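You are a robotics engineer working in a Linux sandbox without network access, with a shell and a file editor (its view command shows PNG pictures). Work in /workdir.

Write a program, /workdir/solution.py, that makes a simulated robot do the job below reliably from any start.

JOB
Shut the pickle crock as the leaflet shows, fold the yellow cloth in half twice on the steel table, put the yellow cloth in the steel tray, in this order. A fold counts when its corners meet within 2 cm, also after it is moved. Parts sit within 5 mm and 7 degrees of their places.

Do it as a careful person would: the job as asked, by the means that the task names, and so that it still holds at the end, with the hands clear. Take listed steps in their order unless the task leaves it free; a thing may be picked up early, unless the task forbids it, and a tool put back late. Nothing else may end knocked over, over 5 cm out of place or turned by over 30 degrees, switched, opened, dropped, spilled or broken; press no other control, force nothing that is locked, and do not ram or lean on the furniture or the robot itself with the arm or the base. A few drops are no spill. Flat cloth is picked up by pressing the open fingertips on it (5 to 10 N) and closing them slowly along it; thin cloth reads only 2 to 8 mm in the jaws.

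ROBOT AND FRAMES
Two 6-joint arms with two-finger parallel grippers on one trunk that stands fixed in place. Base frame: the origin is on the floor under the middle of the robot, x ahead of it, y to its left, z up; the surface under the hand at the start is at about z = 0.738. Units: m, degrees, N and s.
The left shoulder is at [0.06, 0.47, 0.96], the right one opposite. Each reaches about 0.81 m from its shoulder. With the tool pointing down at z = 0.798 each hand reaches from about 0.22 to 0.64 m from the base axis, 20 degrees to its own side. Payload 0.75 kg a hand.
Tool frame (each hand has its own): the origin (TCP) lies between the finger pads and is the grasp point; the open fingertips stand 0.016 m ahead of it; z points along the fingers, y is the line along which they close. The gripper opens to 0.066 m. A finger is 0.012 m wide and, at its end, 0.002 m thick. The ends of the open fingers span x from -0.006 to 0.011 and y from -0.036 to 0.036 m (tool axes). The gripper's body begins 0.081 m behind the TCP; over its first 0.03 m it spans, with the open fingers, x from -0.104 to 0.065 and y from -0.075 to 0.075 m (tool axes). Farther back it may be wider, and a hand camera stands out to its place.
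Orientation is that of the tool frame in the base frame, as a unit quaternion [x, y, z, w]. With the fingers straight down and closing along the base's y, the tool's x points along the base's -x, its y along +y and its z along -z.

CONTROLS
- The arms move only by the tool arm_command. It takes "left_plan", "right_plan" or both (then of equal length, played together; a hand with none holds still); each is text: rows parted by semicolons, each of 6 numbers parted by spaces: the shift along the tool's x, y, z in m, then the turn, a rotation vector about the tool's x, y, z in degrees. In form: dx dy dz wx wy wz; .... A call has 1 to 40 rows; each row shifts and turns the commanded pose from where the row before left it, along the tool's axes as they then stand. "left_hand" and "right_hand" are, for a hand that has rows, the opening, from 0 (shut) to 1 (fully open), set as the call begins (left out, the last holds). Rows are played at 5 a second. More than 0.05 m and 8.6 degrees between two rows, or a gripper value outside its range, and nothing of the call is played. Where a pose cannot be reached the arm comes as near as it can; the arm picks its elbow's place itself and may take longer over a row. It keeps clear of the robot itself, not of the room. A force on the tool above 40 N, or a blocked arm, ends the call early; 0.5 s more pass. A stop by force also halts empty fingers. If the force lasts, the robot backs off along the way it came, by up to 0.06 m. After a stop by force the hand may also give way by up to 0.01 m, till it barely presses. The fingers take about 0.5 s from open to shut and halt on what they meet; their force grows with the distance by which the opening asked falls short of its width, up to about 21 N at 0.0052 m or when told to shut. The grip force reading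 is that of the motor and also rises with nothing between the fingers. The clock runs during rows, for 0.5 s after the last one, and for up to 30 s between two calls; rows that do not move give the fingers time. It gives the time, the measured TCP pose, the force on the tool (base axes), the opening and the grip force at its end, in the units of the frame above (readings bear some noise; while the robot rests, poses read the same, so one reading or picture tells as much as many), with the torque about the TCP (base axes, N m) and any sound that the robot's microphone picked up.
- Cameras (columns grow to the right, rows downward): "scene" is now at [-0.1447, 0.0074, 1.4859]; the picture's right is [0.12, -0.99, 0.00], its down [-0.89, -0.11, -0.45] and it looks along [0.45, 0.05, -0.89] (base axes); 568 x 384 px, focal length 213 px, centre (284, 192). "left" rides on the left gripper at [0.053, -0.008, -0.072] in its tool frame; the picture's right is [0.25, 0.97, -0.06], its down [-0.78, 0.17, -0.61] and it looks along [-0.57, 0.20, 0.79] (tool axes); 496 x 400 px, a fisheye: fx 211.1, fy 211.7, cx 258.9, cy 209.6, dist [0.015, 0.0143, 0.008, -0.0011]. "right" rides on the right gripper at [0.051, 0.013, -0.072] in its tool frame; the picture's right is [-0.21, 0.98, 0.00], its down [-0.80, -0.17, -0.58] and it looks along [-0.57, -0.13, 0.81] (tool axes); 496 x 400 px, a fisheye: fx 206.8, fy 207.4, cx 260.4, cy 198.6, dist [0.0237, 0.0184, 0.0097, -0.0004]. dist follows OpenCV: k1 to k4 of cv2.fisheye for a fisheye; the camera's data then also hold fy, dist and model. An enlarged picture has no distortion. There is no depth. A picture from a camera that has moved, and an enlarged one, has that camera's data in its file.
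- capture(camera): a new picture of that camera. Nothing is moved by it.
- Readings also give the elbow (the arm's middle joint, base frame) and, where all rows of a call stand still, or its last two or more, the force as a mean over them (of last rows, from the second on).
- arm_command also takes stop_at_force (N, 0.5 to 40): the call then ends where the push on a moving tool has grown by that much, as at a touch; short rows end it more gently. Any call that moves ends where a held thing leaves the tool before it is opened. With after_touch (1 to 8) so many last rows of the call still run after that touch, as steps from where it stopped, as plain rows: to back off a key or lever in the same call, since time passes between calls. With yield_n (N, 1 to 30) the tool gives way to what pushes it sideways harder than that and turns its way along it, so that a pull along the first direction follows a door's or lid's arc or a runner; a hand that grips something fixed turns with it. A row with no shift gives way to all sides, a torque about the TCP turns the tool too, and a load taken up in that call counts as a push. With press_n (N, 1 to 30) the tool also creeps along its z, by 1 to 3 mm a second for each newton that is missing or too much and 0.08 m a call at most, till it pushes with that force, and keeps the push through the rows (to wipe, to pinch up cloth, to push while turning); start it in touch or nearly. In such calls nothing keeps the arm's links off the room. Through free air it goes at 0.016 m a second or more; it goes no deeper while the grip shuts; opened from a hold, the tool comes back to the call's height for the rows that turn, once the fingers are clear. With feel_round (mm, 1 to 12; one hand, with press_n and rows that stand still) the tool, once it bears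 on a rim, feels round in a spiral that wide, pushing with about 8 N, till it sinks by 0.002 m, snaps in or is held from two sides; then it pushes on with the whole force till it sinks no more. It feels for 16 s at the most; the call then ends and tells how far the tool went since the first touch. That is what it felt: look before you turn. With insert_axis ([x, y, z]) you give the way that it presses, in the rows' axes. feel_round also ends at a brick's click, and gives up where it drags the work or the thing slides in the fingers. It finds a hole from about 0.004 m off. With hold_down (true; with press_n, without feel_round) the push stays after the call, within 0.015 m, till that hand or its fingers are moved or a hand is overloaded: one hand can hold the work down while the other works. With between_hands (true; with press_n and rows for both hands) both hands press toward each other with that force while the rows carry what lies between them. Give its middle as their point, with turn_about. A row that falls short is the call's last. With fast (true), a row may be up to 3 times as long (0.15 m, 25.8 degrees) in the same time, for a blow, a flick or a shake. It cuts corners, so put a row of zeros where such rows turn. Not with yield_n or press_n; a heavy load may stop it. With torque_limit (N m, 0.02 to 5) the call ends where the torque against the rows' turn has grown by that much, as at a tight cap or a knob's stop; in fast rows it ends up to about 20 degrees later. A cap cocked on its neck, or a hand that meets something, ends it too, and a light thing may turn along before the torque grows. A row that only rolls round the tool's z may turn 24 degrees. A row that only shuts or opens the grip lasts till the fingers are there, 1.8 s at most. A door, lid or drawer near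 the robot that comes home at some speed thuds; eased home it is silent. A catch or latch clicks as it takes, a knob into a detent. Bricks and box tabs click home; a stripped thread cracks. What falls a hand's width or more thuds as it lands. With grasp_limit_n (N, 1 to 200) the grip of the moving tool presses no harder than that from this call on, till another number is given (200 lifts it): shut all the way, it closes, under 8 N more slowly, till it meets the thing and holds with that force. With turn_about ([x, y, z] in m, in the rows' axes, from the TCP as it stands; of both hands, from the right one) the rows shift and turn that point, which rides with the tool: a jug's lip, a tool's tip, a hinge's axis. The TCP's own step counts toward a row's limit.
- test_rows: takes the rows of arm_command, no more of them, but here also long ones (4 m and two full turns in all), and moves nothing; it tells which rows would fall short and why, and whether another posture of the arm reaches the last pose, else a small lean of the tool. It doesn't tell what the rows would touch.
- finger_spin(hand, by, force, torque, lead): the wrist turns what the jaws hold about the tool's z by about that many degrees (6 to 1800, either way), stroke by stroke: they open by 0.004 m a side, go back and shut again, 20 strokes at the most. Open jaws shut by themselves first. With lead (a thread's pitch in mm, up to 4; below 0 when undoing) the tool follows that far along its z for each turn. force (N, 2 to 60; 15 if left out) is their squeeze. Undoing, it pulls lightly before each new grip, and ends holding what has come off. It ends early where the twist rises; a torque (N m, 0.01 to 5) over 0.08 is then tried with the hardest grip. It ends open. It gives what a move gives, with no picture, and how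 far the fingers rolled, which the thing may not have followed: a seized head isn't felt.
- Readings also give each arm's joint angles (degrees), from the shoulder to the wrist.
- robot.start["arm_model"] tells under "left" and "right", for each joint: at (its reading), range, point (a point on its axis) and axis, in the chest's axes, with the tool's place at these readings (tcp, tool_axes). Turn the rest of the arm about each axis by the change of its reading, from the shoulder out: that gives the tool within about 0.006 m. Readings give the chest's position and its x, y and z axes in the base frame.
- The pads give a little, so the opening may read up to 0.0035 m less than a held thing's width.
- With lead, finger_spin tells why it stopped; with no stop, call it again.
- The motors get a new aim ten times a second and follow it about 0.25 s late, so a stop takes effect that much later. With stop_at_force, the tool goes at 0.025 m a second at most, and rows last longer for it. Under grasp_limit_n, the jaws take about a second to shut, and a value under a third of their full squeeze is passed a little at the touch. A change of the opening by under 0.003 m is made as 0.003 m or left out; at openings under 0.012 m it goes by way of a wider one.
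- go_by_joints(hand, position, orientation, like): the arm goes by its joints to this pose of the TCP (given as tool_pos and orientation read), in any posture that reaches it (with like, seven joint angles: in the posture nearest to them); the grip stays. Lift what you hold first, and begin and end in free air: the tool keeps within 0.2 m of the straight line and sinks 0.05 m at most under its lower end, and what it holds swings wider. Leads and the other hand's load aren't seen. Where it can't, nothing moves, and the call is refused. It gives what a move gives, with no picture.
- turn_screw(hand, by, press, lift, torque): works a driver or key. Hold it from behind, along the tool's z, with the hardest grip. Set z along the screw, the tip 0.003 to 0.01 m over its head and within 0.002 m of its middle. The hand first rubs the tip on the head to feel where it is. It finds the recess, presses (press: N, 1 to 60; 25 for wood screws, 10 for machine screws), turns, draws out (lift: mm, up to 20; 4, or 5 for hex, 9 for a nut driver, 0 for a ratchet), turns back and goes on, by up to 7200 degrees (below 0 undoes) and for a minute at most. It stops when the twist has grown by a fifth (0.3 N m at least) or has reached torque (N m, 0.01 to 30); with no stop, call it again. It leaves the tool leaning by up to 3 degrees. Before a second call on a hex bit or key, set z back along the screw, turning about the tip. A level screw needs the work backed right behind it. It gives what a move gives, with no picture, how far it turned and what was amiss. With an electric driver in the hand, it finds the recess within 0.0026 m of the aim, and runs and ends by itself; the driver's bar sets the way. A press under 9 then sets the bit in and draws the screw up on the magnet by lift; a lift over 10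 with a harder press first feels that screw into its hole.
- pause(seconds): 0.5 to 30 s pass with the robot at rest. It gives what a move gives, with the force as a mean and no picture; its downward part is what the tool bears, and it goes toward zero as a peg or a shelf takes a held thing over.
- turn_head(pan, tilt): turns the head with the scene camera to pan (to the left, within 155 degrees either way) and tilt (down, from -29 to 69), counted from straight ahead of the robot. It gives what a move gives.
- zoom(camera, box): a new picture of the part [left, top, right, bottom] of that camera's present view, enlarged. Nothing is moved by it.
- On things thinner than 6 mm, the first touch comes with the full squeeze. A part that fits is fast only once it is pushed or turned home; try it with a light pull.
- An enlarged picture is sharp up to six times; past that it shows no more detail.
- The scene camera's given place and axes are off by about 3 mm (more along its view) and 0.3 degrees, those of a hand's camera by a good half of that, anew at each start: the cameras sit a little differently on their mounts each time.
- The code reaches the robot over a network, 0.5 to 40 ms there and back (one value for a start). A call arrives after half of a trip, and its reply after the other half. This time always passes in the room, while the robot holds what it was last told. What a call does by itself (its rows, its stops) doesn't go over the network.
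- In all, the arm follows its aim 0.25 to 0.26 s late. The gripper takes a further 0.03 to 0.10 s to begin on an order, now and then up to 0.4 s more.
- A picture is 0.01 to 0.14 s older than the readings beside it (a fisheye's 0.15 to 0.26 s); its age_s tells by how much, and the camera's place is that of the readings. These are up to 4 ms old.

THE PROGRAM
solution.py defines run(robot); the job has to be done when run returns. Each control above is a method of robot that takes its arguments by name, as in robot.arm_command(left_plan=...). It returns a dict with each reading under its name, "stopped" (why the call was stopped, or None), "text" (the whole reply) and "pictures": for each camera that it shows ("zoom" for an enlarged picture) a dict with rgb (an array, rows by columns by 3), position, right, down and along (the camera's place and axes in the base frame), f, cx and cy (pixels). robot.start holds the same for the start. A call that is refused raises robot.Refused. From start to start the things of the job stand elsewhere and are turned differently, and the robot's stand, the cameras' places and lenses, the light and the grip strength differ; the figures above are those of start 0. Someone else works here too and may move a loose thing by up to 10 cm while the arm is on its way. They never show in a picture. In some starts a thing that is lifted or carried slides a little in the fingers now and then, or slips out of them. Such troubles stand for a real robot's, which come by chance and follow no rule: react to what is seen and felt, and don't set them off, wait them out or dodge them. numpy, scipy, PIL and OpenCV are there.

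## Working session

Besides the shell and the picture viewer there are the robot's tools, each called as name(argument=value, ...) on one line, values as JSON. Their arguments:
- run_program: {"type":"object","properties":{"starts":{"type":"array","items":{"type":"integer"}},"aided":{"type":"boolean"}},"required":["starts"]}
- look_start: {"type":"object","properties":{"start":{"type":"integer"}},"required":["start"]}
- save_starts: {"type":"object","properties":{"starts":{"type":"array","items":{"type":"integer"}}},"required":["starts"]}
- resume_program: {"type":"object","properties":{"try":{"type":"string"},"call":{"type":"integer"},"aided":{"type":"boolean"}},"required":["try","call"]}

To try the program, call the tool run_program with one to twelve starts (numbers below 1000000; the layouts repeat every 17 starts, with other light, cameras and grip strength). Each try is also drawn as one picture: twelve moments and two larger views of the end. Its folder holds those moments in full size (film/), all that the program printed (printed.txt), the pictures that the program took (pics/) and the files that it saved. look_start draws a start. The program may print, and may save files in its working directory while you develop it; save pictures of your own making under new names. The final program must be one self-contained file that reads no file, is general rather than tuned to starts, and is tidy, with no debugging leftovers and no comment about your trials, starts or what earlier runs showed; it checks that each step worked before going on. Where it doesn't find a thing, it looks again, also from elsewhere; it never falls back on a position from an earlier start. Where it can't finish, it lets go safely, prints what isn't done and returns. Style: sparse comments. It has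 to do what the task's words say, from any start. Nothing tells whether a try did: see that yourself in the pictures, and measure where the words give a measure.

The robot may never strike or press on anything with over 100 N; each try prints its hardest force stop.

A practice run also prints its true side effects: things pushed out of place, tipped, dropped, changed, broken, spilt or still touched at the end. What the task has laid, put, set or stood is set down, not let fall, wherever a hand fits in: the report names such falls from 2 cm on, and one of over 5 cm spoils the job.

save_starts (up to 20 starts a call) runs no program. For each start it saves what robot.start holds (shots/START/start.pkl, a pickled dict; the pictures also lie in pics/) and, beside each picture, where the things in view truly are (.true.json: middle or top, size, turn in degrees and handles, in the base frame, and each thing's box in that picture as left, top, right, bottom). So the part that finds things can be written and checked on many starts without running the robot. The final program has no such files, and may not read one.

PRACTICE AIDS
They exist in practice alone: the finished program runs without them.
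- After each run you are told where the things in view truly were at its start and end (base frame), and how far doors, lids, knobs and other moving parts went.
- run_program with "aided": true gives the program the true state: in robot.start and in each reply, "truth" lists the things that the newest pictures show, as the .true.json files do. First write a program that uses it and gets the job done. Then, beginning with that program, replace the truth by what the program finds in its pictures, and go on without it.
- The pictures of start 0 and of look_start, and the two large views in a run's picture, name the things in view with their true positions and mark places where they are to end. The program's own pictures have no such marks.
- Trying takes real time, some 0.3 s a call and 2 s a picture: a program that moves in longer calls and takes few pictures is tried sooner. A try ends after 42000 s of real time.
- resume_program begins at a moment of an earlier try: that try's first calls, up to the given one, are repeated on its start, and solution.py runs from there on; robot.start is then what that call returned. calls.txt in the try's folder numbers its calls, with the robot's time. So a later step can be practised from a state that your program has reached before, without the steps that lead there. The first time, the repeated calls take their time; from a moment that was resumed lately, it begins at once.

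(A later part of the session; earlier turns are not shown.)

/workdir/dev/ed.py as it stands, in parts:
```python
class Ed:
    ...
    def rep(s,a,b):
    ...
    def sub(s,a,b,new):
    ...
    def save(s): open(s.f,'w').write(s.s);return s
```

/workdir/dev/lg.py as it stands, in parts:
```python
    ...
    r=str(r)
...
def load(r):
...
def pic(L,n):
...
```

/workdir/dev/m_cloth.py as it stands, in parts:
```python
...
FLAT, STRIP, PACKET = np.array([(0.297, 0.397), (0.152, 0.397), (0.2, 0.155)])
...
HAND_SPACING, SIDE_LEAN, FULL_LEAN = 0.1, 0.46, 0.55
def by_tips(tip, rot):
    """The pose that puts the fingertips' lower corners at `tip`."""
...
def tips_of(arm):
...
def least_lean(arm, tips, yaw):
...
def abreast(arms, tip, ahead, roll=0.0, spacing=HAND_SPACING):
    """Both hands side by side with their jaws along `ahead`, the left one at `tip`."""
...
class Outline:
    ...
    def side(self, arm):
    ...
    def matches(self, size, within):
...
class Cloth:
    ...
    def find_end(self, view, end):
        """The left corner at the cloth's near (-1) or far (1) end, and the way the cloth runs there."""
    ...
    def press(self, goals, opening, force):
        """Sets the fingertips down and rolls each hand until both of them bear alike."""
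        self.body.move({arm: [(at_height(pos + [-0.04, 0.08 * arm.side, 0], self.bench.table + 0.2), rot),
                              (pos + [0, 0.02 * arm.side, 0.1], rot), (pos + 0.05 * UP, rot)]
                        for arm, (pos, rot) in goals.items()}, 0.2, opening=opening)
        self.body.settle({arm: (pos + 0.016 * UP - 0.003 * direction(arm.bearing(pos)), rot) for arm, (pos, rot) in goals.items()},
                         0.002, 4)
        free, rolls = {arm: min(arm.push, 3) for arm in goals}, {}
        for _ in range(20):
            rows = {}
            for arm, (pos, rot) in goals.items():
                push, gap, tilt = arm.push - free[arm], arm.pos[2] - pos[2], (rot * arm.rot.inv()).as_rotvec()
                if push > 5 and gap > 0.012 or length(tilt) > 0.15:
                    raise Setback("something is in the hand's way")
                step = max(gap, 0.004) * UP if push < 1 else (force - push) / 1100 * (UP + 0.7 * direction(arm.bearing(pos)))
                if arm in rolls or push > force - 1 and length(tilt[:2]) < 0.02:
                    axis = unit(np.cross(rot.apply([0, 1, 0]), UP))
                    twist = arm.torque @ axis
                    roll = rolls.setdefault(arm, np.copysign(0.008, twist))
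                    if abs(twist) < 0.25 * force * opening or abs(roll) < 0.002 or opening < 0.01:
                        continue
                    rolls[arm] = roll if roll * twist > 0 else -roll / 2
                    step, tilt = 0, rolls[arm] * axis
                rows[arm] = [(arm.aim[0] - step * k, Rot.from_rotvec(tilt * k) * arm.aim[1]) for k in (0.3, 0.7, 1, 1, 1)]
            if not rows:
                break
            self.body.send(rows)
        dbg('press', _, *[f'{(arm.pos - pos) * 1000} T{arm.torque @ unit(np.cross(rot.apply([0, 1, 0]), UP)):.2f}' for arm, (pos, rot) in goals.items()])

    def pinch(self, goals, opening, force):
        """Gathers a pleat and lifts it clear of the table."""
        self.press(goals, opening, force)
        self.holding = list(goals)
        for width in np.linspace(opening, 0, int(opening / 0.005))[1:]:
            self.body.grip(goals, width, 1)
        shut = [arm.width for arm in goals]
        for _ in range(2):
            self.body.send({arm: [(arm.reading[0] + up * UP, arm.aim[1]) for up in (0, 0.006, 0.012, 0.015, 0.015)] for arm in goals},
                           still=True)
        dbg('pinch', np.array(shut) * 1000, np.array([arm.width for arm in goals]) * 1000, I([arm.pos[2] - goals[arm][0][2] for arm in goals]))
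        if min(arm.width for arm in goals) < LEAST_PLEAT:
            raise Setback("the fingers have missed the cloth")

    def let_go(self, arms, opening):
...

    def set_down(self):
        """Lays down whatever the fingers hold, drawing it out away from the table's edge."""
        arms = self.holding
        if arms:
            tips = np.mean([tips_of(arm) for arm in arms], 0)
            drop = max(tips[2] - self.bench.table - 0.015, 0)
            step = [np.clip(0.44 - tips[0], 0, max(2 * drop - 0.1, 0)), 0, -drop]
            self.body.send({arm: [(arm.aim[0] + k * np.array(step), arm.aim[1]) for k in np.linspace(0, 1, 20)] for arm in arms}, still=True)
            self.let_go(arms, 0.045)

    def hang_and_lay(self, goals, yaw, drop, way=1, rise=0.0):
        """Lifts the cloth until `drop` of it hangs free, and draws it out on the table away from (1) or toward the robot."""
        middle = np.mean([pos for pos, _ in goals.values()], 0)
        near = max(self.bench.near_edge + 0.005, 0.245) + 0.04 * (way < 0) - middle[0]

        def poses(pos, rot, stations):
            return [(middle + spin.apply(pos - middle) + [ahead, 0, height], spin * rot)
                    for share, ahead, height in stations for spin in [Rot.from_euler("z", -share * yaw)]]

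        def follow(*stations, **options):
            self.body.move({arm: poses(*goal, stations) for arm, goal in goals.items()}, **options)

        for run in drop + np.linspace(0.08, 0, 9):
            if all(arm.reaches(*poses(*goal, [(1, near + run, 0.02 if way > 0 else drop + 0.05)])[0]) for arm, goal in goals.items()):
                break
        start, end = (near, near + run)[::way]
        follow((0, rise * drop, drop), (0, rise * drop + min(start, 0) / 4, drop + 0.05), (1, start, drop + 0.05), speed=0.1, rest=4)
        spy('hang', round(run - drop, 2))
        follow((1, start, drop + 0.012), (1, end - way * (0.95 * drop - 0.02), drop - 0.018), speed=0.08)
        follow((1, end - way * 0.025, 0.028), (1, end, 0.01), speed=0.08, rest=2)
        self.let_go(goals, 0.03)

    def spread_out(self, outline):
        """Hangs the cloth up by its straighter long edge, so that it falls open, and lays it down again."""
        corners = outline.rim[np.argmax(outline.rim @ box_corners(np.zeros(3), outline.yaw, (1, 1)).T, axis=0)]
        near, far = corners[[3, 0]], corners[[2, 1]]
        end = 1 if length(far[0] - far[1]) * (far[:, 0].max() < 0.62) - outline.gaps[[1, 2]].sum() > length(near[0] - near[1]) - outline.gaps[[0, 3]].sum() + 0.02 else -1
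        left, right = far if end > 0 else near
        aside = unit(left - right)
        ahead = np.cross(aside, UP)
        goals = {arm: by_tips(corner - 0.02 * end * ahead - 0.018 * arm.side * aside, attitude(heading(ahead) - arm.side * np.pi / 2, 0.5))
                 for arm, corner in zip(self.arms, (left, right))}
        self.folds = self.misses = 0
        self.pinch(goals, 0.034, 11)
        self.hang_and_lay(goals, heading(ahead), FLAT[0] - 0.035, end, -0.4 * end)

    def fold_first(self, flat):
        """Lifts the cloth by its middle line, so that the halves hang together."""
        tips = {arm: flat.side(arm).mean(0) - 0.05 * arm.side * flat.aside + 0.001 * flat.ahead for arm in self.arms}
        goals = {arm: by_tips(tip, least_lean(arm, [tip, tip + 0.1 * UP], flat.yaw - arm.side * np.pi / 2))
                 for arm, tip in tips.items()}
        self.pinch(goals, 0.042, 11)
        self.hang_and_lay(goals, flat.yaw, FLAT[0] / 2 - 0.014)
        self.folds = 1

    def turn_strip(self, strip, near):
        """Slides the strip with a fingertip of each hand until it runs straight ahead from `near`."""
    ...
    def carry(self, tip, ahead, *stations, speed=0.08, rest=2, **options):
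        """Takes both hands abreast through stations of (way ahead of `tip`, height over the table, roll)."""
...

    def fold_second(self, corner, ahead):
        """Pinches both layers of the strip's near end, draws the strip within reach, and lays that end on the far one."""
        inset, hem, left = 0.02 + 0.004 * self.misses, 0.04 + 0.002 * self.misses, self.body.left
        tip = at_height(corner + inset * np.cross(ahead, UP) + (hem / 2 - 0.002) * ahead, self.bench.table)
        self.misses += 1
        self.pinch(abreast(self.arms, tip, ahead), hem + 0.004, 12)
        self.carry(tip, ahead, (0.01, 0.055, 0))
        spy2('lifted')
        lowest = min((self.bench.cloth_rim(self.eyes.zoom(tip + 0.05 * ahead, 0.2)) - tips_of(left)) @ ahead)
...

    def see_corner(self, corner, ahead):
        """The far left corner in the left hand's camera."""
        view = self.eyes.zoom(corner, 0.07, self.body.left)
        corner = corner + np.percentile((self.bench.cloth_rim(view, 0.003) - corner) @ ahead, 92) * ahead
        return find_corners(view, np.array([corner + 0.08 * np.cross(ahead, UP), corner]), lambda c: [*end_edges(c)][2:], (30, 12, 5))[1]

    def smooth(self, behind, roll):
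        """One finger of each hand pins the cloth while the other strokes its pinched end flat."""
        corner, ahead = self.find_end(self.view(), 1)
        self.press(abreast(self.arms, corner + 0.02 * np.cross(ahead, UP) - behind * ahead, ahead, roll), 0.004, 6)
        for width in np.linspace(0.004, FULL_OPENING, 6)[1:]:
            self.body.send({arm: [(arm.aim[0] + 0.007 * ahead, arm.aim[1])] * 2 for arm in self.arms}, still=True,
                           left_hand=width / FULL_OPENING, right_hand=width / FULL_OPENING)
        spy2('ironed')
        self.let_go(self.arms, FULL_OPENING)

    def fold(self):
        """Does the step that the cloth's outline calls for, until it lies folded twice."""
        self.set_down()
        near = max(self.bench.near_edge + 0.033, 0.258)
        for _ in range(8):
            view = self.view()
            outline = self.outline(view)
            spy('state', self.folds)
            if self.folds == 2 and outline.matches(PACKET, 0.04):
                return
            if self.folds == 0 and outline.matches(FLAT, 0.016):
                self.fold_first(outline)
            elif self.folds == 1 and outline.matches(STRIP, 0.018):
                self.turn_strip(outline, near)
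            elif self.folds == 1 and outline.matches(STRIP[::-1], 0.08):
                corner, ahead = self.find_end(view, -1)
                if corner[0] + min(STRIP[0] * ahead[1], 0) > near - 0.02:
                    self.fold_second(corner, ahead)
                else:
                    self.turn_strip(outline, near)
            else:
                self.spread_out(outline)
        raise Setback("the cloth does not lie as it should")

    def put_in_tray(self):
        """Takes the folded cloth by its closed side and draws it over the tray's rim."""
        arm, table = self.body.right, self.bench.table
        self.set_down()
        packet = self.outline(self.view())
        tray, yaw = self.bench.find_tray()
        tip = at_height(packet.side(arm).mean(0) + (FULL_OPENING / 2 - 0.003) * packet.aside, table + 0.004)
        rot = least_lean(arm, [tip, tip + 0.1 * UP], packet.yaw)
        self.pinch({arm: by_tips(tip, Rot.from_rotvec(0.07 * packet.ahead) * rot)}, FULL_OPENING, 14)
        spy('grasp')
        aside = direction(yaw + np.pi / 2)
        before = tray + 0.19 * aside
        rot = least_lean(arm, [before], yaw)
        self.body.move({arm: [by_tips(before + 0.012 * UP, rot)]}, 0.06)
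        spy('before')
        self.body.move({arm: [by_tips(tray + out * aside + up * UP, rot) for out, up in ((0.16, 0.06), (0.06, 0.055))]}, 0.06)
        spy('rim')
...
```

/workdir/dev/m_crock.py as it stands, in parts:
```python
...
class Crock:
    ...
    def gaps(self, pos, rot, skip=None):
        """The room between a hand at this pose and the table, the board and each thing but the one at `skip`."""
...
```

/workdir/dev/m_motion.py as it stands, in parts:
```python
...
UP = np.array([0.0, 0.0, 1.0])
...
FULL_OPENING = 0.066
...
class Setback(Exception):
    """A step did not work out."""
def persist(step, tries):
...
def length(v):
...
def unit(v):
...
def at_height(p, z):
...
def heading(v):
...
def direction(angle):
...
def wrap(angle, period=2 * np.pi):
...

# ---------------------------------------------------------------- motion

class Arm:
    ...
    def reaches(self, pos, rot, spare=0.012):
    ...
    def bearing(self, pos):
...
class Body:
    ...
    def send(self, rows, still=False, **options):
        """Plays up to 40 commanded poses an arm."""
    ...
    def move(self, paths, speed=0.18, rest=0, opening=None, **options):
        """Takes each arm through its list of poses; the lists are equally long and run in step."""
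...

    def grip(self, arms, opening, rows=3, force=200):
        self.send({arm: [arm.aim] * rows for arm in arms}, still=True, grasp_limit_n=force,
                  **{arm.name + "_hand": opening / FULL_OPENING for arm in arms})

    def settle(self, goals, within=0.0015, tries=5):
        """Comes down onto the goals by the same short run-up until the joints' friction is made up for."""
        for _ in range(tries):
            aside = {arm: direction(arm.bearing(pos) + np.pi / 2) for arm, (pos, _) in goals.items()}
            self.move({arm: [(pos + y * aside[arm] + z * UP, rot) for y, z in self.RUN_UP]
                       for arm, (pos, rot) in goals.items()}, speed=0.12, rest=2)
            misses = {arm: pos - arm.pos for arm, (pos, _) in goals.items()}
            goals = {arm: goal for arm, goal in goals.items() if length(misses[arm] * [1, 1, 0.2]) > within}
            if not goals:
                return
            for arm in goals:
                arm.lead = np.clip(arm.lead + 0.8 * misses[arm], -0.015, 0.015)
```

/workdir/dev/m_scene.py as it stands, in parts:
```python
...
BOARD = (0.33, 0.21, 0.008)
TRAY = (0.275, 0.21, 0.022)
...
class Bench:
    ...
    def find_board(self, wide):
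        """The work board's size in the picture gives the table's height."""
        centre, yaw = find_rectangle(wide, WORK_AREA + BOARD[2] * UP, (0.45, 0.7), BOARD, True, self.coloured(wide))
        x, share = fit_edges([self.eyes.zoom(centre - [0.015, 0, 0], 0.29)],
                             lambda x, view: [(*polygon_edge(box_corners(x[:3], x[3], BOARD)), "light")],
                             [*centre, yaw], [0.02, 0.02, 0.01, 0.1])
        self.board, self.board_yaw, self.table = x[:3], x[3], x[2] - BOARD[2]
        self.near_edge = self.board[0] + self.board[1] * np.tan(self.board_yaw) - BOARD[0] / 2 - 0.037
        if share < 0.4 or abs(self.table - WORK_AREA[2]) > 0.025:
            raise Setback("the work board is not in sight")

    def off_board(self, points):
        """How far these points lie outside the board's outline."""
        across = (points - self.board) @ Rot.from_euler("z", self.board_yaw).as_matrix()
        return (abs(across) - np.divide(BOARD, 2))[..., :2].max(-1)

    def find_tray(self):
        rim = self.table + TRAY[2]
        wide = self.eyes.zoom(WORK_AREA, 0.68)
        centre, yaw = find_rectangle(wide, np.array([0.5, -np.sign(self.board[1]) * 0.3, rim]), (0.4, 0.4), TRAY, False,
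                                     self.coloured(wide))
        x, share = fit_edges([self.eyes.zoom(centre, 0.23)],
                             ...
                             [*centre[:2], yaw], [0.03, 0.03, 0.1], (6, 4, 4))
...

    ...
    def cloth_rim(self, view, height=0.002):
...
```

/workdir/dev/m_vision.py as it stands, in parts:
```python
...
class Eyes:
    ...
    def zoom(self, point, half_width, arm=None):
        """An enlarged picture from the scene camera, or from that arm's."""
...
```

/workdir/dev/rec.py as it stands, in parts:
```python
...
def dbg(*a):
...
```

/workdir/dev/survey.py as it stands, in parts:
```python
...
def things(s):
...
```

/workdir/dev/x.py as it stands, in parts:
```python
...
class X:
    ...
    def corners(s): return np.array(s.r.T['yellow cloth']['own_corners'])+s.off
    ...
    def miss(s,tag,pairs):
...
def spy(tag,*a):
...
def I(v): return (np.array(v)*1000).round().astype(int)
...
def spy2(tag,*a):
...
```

```bash
cd /workdir/dev; cat > a28.py <<'E'
from survey import things
import numpy as np
for s in range(17):
    for k in range(s,77,17):
        T=things(k)
        if all(n in T for n in('steel table','crock work board','pickle crock leaflet')): break
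    t=T['steel table'][0];b=T['crock work board'][0];l=T.get('pickle crock leaflet',[None])[0]
    if s==0: print(t,l)
    c=np.array(t.get('top',t.get('centre')))[:2];yaw=np.radians((t['yaw']+45)%90-45);by=np.radians((b['yaw']+45)%90-45)
    u=np.array([np.cos(yaw),np.sin(yaw)]);v=np.array([-u[1],u[0]]);d=min(t['size'][:2])
    e=lambda y:(c@u-d/2-y*u[1])/u[0]
    print(s,round(np.degrees(yaw),1),round(np.degrees(by),1),t['size'][:2],'edge',round(e(0),3),'board-edge',round(np.array(b['centre'][:2])@u-(c@u-d/2)-.165,3),'leaf',l and (round(np.array(l['centre'][:2])@u-(c@u-d/2),3),round(l['centre'][1],2),int((l['yaw']+45)%90-45)))
E
python a28.py
```

```text
{'name': 'steel table', 'top': [0.585, -0.041, 0.738], 'size': [0.962, 0.712], 'yaw': -89.0} None
0 1.0 1.0 [0.962, 0.712] edge 0.228 board-edge 0.035 leaf None
1 0.0 0.0 [0.962, 0.712] edge 0.244 board-edge 0.037 leaf None
2 -2.0 -2.0 [0.962, 0.712] edge 0.216 board-edge 0.038 leaf (np.float64(0.494), -0.13, 2)
3 5.0 5.0 [0.962, 0.712] edge 0.285 board-edge 0.037 leaf None
4 5.0 5.0 [0.962, 0.712] edge 0.308 board-edge 0.033 leaf None
5 4.0 4.0 [0.962, 0.712] edge 0.245 board-edge 0.035 leaf (np.float64(0.478), -0.11, 7)
6 6.0 6.0 [0.962, 0.712] edge 0.294 board-edge 0.038 leaf None
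7 5.0 5.0 [0.962, 0.712] edge 0.281 board-edge 0.035 leaf None
8 0.0 0.0 [0.962, 0.712] edge 0.282 board-edge 0.036 leaf None
9 -5.0 -5.0 [0.962, 0.712] edge 0.224 board-edge 0.038 leaf (np.float64(0.543), -0.1, -5)
10 7.0 7.0 [0.962, 0.712] edge 0.256 board-edge 0.039 leaf None
11 -4.0 -4.0 [0.962, 0.712] edge 0.253 board-edge 0.037 leaf None
12 -6.0 -6.0 [0.962, 0.712] edge 0.248 board-edge 0.038 leaf None
13 2.0 2.0 [0.962, 0.712] edge 0.204 board-edge 0.035 leaf None
14 -3.0 -3.0 [0.962, 0.712] edge 0.203 board-edge 0.037 leaf (np.float64(0.543), -0.07, 6)
15 2.0 2.0 [0.962, 0.712] edge 0.217 board-edge 0.035 leaf (np.float64(0.514), -0.03, 5)
16 -1.0 -1.0 [0.962, 0.712] edge 0.315 board-edge 0.037 leaf None
```

```bash
cd /workdir/dev; for s in 5 9 10 6 7; do echo $s; grep 'lifted\|swept\|iron\|FOLD2' ../runs/050_*start$s/dbg.txt | head -5| cut -c1-110 | tr -s ' '| sed 's/\[ /[/g'; done; cat ed.py lint.py
```

```text
5
99 lifted sp 106 [-4 12 -2] [-4 2 17] [2.7 3. ]
113 swept 6 T [28 -13 22] [3 -3 1] [-12 -6 11] [-2 -5 4]
129 ironed 5 T [-16 -3 64] [3 -2 1] [-7 -4 6] [0 -3 4]
143 ironed 6 T [-10 -18 64] [3 -2 1] [-7 -4 6] [1 -3 4]
146 FOLD2 [3 -2] [-7 -5] [1 -3] [3 4 6 1] 0.26
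9
98 lifted sp 101 [2 9 -5] [1 15 -1] [2.8 3.5]
112 swept 6 T [-1 -20 24] [2 -3 1] [-10 -13 15] [-3 -1 19]
128 ironed 5 T [-38 1 67] [2 -4 1] [-13 -7 14] [2 0 12]
145 ironed 5 T [-34 -16 64] [2 -2 1] [-2 -11 7] [4 3 5]
148 FOLD2 [2 -2] [-1 -11] [4 3] [2 5 7 1] 0.25
10
94 lifted sp 85 [-4 20 -2] [-6 23 5] [4.7 3.2]
108 swept 4 T [20 -30 20] [3 0 1] [-21 -9 21] [-10 -5 18]
125 ironed 4 T [-24 -21 62] [3 -2 1] [-14 -8 16] [-6 -7 14]
142 ironed 4 T [-23 -22 63] [2 -1 1] [-12 -8 15] [-5 -7 12]
145 FOLD2 [2 -1] [-11 -9] [-4 -7] [3 12 15 1] 0.26
6
96 lifted sp 93 [-4 24 -1] [-4 29 13] [3.7 10.2]
110 swept 6 T [8 -30 19] [1 -8 1] [-20 -7 19] [-10 -2 13]
127 ironed 5 T [-33 -25 62] [1 -9 1] [-16 -6 12] [-8 -2 10]
140 ironed 5 T [-30 -22 63] [1 -8 1] [-12 -4 9] [-7 -2 9]
143 FOLD2 [2 -8] [-12 -5] [-7 -3] [2 9 9 1] 0.25
7
102 lifted sp 79 [0 29 -1] [-10 31 5] [3.2 3.6]
116 swept 5 T [19 -47 20] [-2 1 1] [-4 -22 18] [8 -15 7]
134 ironed 4 T [-31 -35 66] [-2 1 1] [2 -22 18] [7 -15 4]
177 lifted sp 75 [136 29 -37] [151 29 -53] [3.2 10. ]
191 swept -3 T [179 -35 22] [15 -34 -106] [28 -13 -57] [17 -24 -77]
class Ed:
    def __init__(s,f): s.f=f;s.s=open(f).read()
    def rep(s,a,b):
        assert a in s.s,a
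        s.s=s.s.replace(a,b);return s.save()
    def sub(s,a,b,new):
        i=s.s.index(a);j=s.s.index(b,i) if b else len(s.s);s.s=s.s[:i]+new+s.s[j:];return s.save()
    def save(s): open(s.f,'w').write(s.s);return s
import ast,builtins,re
src=open('/workdir/solution.py').read();t=ast.parse(src)
for c in [n for n in t.body if isinstance(n,ast.ClassDef)]:
    d={n.name for n in c.body if isinstance(n,ast.FunctionDef)}|{n.id for b in c.body if not isinstance(b,ast.FunctionDef) for n in ast.walk(b) if isinstance(n,ast.Name)}
    A=[n for n in ast.walk(c) if isinstance(n,ast.Attribute) and isinstance(n.value,ast.Name) and n.value.id=='self']
    d|={n.attr for n in A if isinstance(n.ctx,ast.Store)}
    for n in A:
        if n.attr not in d: print('ATTR',c.name,n.attr,n.lineno)
def stores(n):
    s=set()
    for m in ast.walk(n):
        if isinstance(m,ast.Name) and isinstance(m.ctx,ast.Store): s.add(m.id)
        elif isinstance(m,ast.arg): s.add(m.arg)
        elif isinstance(m,(ast.FunctionDef,ast.ClassDef)): s.add(m.name)
        elif isinstance(m,ast.alias): s.add(m.asname or m.name)
        elif isinstance(m,ast.ExceptHandler) and m.name: s.add(m.name)
    return s
G=set(dir(builtins))
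for n in t.body: G|={n.name} if isinstance(n,(ast.FunctionDef,ast.ClassDef)) else stores(n)
for f in [m for n in t.body for m in (n.body if isinstance(n,ast.ClassDef) else [n]) if isinstance(m,ast.FunctionDef)]:
    S=G|stores(f)
    for m in ast.walk(f):
        if isinstance(m,ast.Name) and m.id not in S: print('NAME',f.name,m.id,m.lineno)
```

```bash
cd /workdir/dev; python - <<'E'
from lg import *
L=load('51_start1');I=[Image.fromarray(pic(L,n)['rgb']) for n in(44,51)]
W=Image.new('RGB',(1000,400))
W.paste(I[0].crop((380,190,505,290)).resize((500,400),Image.LANCZOS),(0,0))
W.paste(I[1].crop((420,250,520,330)).resize((500,400),Image.LANCZOS),(500,0))
W.save('/workdir/v/a.png')
E
```

```text
(no output)
```

View /workdir/v/a.png

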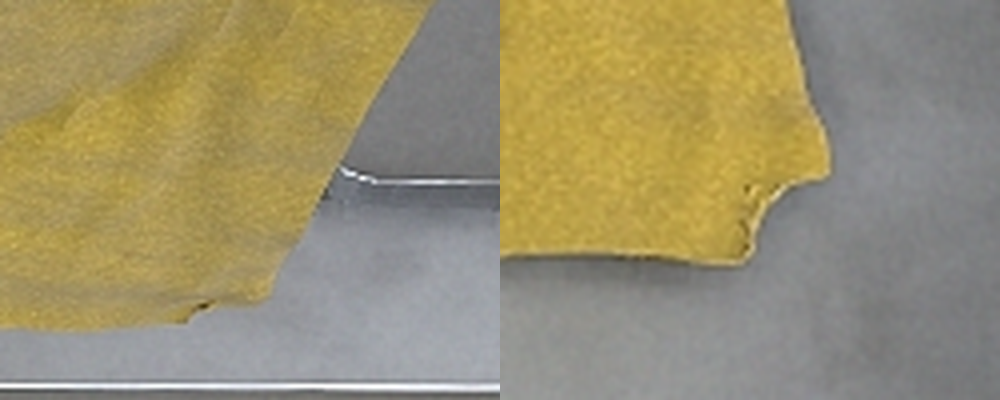

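```bash
cd /workdir/dev; cp m_cloth.py old/m_cloth_051.py; python - <<'E'
from ed import Ed
m=Ed('m_motion.py')
m.sub('    def grip(self','    def settle(','''    def grip(self, arms, opening, rows=3, shift=0.0):
        self.send({arm: [(arm.aim[0] + shift, arm.aim[1])] * rows for arm in arms}, still=True,
                  **{arm.name + "_hand": opening / FULL_OPENING for arm in arms})

''')
s=Ed('m_scene.py')
s.rep("        self.near_edge = self.board[0] + self.board[1] * np.tan(self.board_yaw) - BOARD[0] / 2 - 0.037\n",
"        self.near_edge = max(x[0] + (x[1] - y) * np.tan(x[3]) for y in (-0.06, 0.1)) - BOARD[0] / 2 - 0.037\n")
c=Ed('m_cloth.py')
c.rep("        free, rolls = {arm: min(arm.push, 3) for arm in goals}, {}\n","        free, rolls = {arm: (min(arm.push, 3), arm.torque / 2) for arm in goals}, {}\n")
c.rep("arm.push - free[arm], arm.pos","arm.push - free[arm][0], arm.pos")
c.rep("twist = arm.torque @ axis\n","twist = (arm.torque - free[arm][1]) @ axis\n")
c.rep("if abs(twist) < 0.25 * force * opening or abs(roll) < 0.002 or opening < 0.01:","if abs(twist) < 0.25 * push * opening or abs(roll) < 0.002 or abs(tilt @ axis) > 0.06 or opening < 0.01:")
c.rep("def pinch(self, goals, opening, force):","def pinch(self, goals, opening, force, shift=0.0):")
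c.rep('''        for width in np.linspace(opening, 0, int(opening / 0.005))[1:]:
            self.body.grip(goals, width, 1)
        shut = [arm.width for arm in goals]
''','''        widths = np.linspace(opening, 0, int(opening / 0.005))[1:]
        for width in widths:
            self.body.grip(goals, width, 1, shift / len(widths))
''')
c.rep("dbg('pinch', np.array(shut) * 1000, ","dbg('pinch', ")
c.sub('    def set_down(self)','    def spread_out(','''    def set_down(self):
        """Lays down whatever the fingers hold, drawing it out toward the middle of the table."""
        arms = self.holding
        if arms:
            tips = np.mean([tips_of(arm) for arm in arms], 0)
            drop = max(tips[2] - self.bench.table - 0.015, 0)
            step = np.array([np.sign(0.42 - tips[0]) * np.clip(2 * drop - 0.12, 0, abs(0.42 - tips[0]) + 0.08), 0, -drop])
            self.body.send({arm: [(arm.aim[0] + k * step, arm.aim[1]) for k in np.linspace(0, 1, 20)] for arm in arms}, still=True)
            self.let_go(arms, 0.045)

    def hang_and_lay(self, goals, yaw, drop, way=1, rise=0.0):
        """Lifts the cloth until `drop` of it hangs free, and draws it out on the table away from (1) or toward the robot."""
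        middle = np.mean([pos for pos, _ in goals.values()], 0)
        near = max(self.bench.near_edge + 0.035 * (way < 0), 0.25)
        start, end = (near, min(near + drop + 0.08, self.bench.near_edge + 0.345, 0.6))[::way]

        def poses(share, x, height):
            spin, centre = Rot.from_euler("z", -share * yaw), np.array([x, middle[1], middle[2] + height])
            for pitch in np.linspace(0, 0.6, 7):
                found = {arm: (centre + spin.apply(pos - middle), Rot.from_euler("y", -pitch) * spin * rot)
                         for arm, (pos, rot) in goals.items()}
                if all(arm.reaches(*pose, 0.02) for arm, pose in found.items()):
                    break
            return found

        def follow(*stations, **options):
            self.body.move({arm: [poses(*station)[arm] for station in stations] for arm in goals}, **options)

        raised = middle[0] + rise * drop
        follow((0, raised, drop), (0, raised + min(start - raised, 0) / 4, drop + 0.05), (1, start, drop + 0.05), speed=0.1, rest=4)
        spy('hang', round(abs(end - start) - drop, 2))
        follow((1, start, drop + 0.012), (1, end - way * (0.95 * drop - 0.02), drop - 0.018), speed=0.08)
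        follow((1, end - way * 0.025, 0.028), (1, end, 0.01), speed=0.08, rest=2)
        self.let_go(goals, 0.03)

''')
c.rep('''    def fold_first(self, flat):''','''    def stroke(self, goals, way):
        """One finger of each hand pins the cloth while the other strokes it flat along `way`."""
        self.press(goals, 0.004, 6)
        for width in np.linspace(0.004, FULL_OPENING, 6)[1:]:
            self.body.grip(goals, width, 2, 0.007 * way)
        self.let_go(goals, FULL_OPENING)

    def smooth_corner(self, flat):
        corner = flat.corners[flat.gaps.argmax()]
        arm, way = self.arms[int(flat.gaps.argmax() < 2)], unit(corner - flat.centre)
        yaw = arm.bearing(corner) + wrap(heading(way) + np.pi / 2 - arm.bearing(corner), np.pi)
        self.stroke({arm: by_tips(corner - 0.052 * way, least_lean(arm, [corner + 0.1 * UP, corner - 0.052 * way], yaw))}, way)

    def fold_first(self, flat):''')
c.sub('    def fold_second(','    def see_corner(','''    def fold_second(self, corner, ahead, rim):
        """Pinches both layers of the strip's near end, draws the strip within reach, and lays that end on the far one."""
        left, right = self.body.left, np.cross(ahead, UP)
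        step = min((rim[(rim - corner) @ ahead < 0.003] - corner) @ right, default=0)
        inset, hem = np.clip(step + 0.014, 0.021, 0.028) + 0.007 * min(self.misses, 2), 0.04 + 0.002 * min(self.misses, 2)
        tip = at_height(corner + inset * right + (hem / 2 - 0.002) * ahead, self.bench.table)
        self.misses += 1
        self.pinch(abreast(self.arms, tip, ahead, 0.04), hem + 0.004, 12, PIN * hem * ahead)
        self.carry(tip, ahead, (0.01 + PIN * hem, 0.055, 0))
        spy2('lifted')
        lowest = min((self.bench.cloth_rim(self.eyes.zoom(tip + 0.05 * ahead, 0.2)) - tips_of(left)) @ ahead)
        dbg('lowest', I(lowest), 'step', I(step))
        if lowest < -0.012:
            raise Setback("the lower layer is not in the fingers")
        far = np.array([max(self.bench.near_edge + 0.01, 0.32) + PACKET[0], (2 * tip[1] + HAND_SPACING / 2) / 3, self.bench.table])
        self.carry(far, direction(0), (-0.26, 0.12, 0), (-0.255, 0.19, 0))

        corner, ahead = self.find_end(self.eyes.zoom(far, 0.25), 1)
        offset = (inset - 0.013) * np.cross(ahead, UP) - (hem - 0.001) * ahead
        self.carry(corner + offset, ahead, (-0.16, 0.16, 0), (-0.08, 0.115, 0))
        for _ in range(3):
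            tip = corner + offset
            self.carry(tip, ahead, (-0.022, 0.06, 0), (0, 0.018, 0.1))
            corner = self.see_corner(corner, ahead)
            spy2('over', I(corner + offset - tip)[:2], I(corner + offset - tips_of(left))[:2])
            if length(corner + offset - tip) < 0.008:
                break
        self.holding, self.folds = [], 2
        for width in (0.016, 0.028, 0.04):
            self.carry(tip, ahead, (width / 2, 0.018 + width / 8, 0.25), opening=width, rest=0)
        self.carry(tip, ahead, (0.032, 0.024, 0.3), (0.032, 0.07, 0.3), speed=0.04)
        spy2('swept')
        for behind, roll in ((0.06, 0.06), (0.052, 0.03)):
            self.smooth_end(behind, roll)

''')
c.sub('    def smooth(self, behind','    def fold(self)','''    def smooth_end(self, behind, roll):
        """Strokes the pinched end of the folded cloth flat, with the hands that reach it."""
        corner, ahead = self.find_end(self.view(), 1)
        ahead = direction(np.clip(heading(ahead), -0.12, 0.12))
        tip = corner + 0.02 * np.cross(ahead, UP) - behind * ahead
        ends = abreast(self.arms, tip + 0.035 * ahead + 0.03 * UP, ahead, roll)
        arms = [arm for arm in self.arms if arm.reaches(*ends[arm])]
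        if arms:
            self.stroke(abreast(arms, tip, ahead, roll), ahead)
        spy2('ironed', len(arms))

''')
c.sub('    def fold(self)',None,'''    def fold(self):
        """Does the step that the cloth's outline calls for, until it lies folded twice."""
        self.set_down()
        near, smoothed = max(self.bench.near_edge + 0.04, 0.266), False
        for _ in range(8):
            view = self.view()
            outline = self.outline(view)
            spy('state', self.folds)
            if self.folds == 2 and outline.matches(PACKET, 0.04, 0.04):
                return
            if self.folds == 0 and outline.matches(FLAT, 0.016, 0.03):
                if outline.gaps.max() > 0.012 and not smoothed:
                    smoothed = True
                    self.smooth_corner(outline)
                else:
                    self.fold_first(outline)
            elif self.folds == 1 and outline.matches(STRIP, 0.018, 0.03):
                self.turn_strip(outline, near)
            elif self.folds == 1 and outline.matches(STRIP[::-1], 0.08, 0.08):
                corner, ahead = self.find_end(view, -1)
                dbg('end', I(corner[0] - near), I(corner[0] + STRIP[0] * ahead[1] - near))
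                if corner[0] + min(STRIP[0] * ahead[1], 0) > near - 0.02:
                    self.fold_second(corner, ahead, outline.rim)
                else:
                    self.turn_strip(outline, near)
            else:
                self.spread_out(outline)
        raise Setback("the cloth does not lie as it should")

    def draw_into_tray(self, packet):
        """Takes the folded cloth by its closed side and draws it over the tray's rim."""
        arm = self.body.right
        tip = at_height(packet.side(arm).mean(0) + (FULL_OPENING / 2 - 0.003) * packet.aside, self.bench.table + 0.004)
        rot = least_lean(arm, [tip, tip + 0.1 * UP], packet.yaw)
        self.pinch({arm: by_tips(tip, Rot.from_rotvec(0.07 * packet.ahead) * rot)}, FULL_OPENING, 14)
        spy('grasp')
        tray, yaw = self.bench.find_tray()
        aside = direction(yaw + np.pi / 2)
        before = tray + 0.19 * aside
        rot = least_lean(arm, [before], yaw)
        stations = [(0.19, 0.012), (0.16, 0.06), (0.06, 0.055), (0, 0.03), (-0.035, 0.015)]
        self.body.move({arm: [by_tips(tray + min(out, (tip - tray) @ aside) * aside + up * UP, rot) for out, up in stations]}, 0.06, rest=2)
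        self.let_go([arm], 0.04)

    def put_in_tray(self):
        self.set_down()
        for _ in range(3):
            packet = self.outline(self.view())
            tray, yaw = self.bench.find_tray()
            dbg('out', I(outside(packet.rim, tray, yaw, TRAY).max()))
            if outside(packet.rim, tray, yaw, TRAY).max() < 0.005:
                return
            self.draw_into_tray(packet)
        raise Setback("the cloth does not lie in the tray")
''')
m.rep('''# ---------------------------------------------------------------- motion''','''def outside(points, centre, yaw, size):
    """How far these points lie outside a rectangle."""
    return (abs((points - centre) @ Rot.from_euler("z", yaw).as_matrix()) - np.divide(size, 2))[..., :2].max(-1)


# ---------------------------------------------------------------- motion''')
s.sub('    def off_board(','    def find_tray(','''    def off_board(self, points):
        return outside(points, self.board, self.board_yaw, BOARD)

''')
E
cat > t35.py <<'E'
def main(x):
    global PIN
    c=x.c;PIN=[0,.5][x.sid%2]
    persist(c.fold,4);x.miss('FOLD2',[(3,0),(2,0),(1,0)])
    t=x.r.T['cloth tray']['top'];persist(c.put_in_tray,2);x.miss('TRAY',[(3,0),(2,0),(1,0)]);T=x.r.T
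    dbg('TRAY at',I(np.subtract(T['yellow cloth']['centre'],T['cloth tray']['top'])),'moved',I(length(np.subtract(t,T['cloth tray']['top']))))
E
./mk t35.py
```

```text
NAME fold_second PIN 1168
NAME fold_second PIN 1169
```

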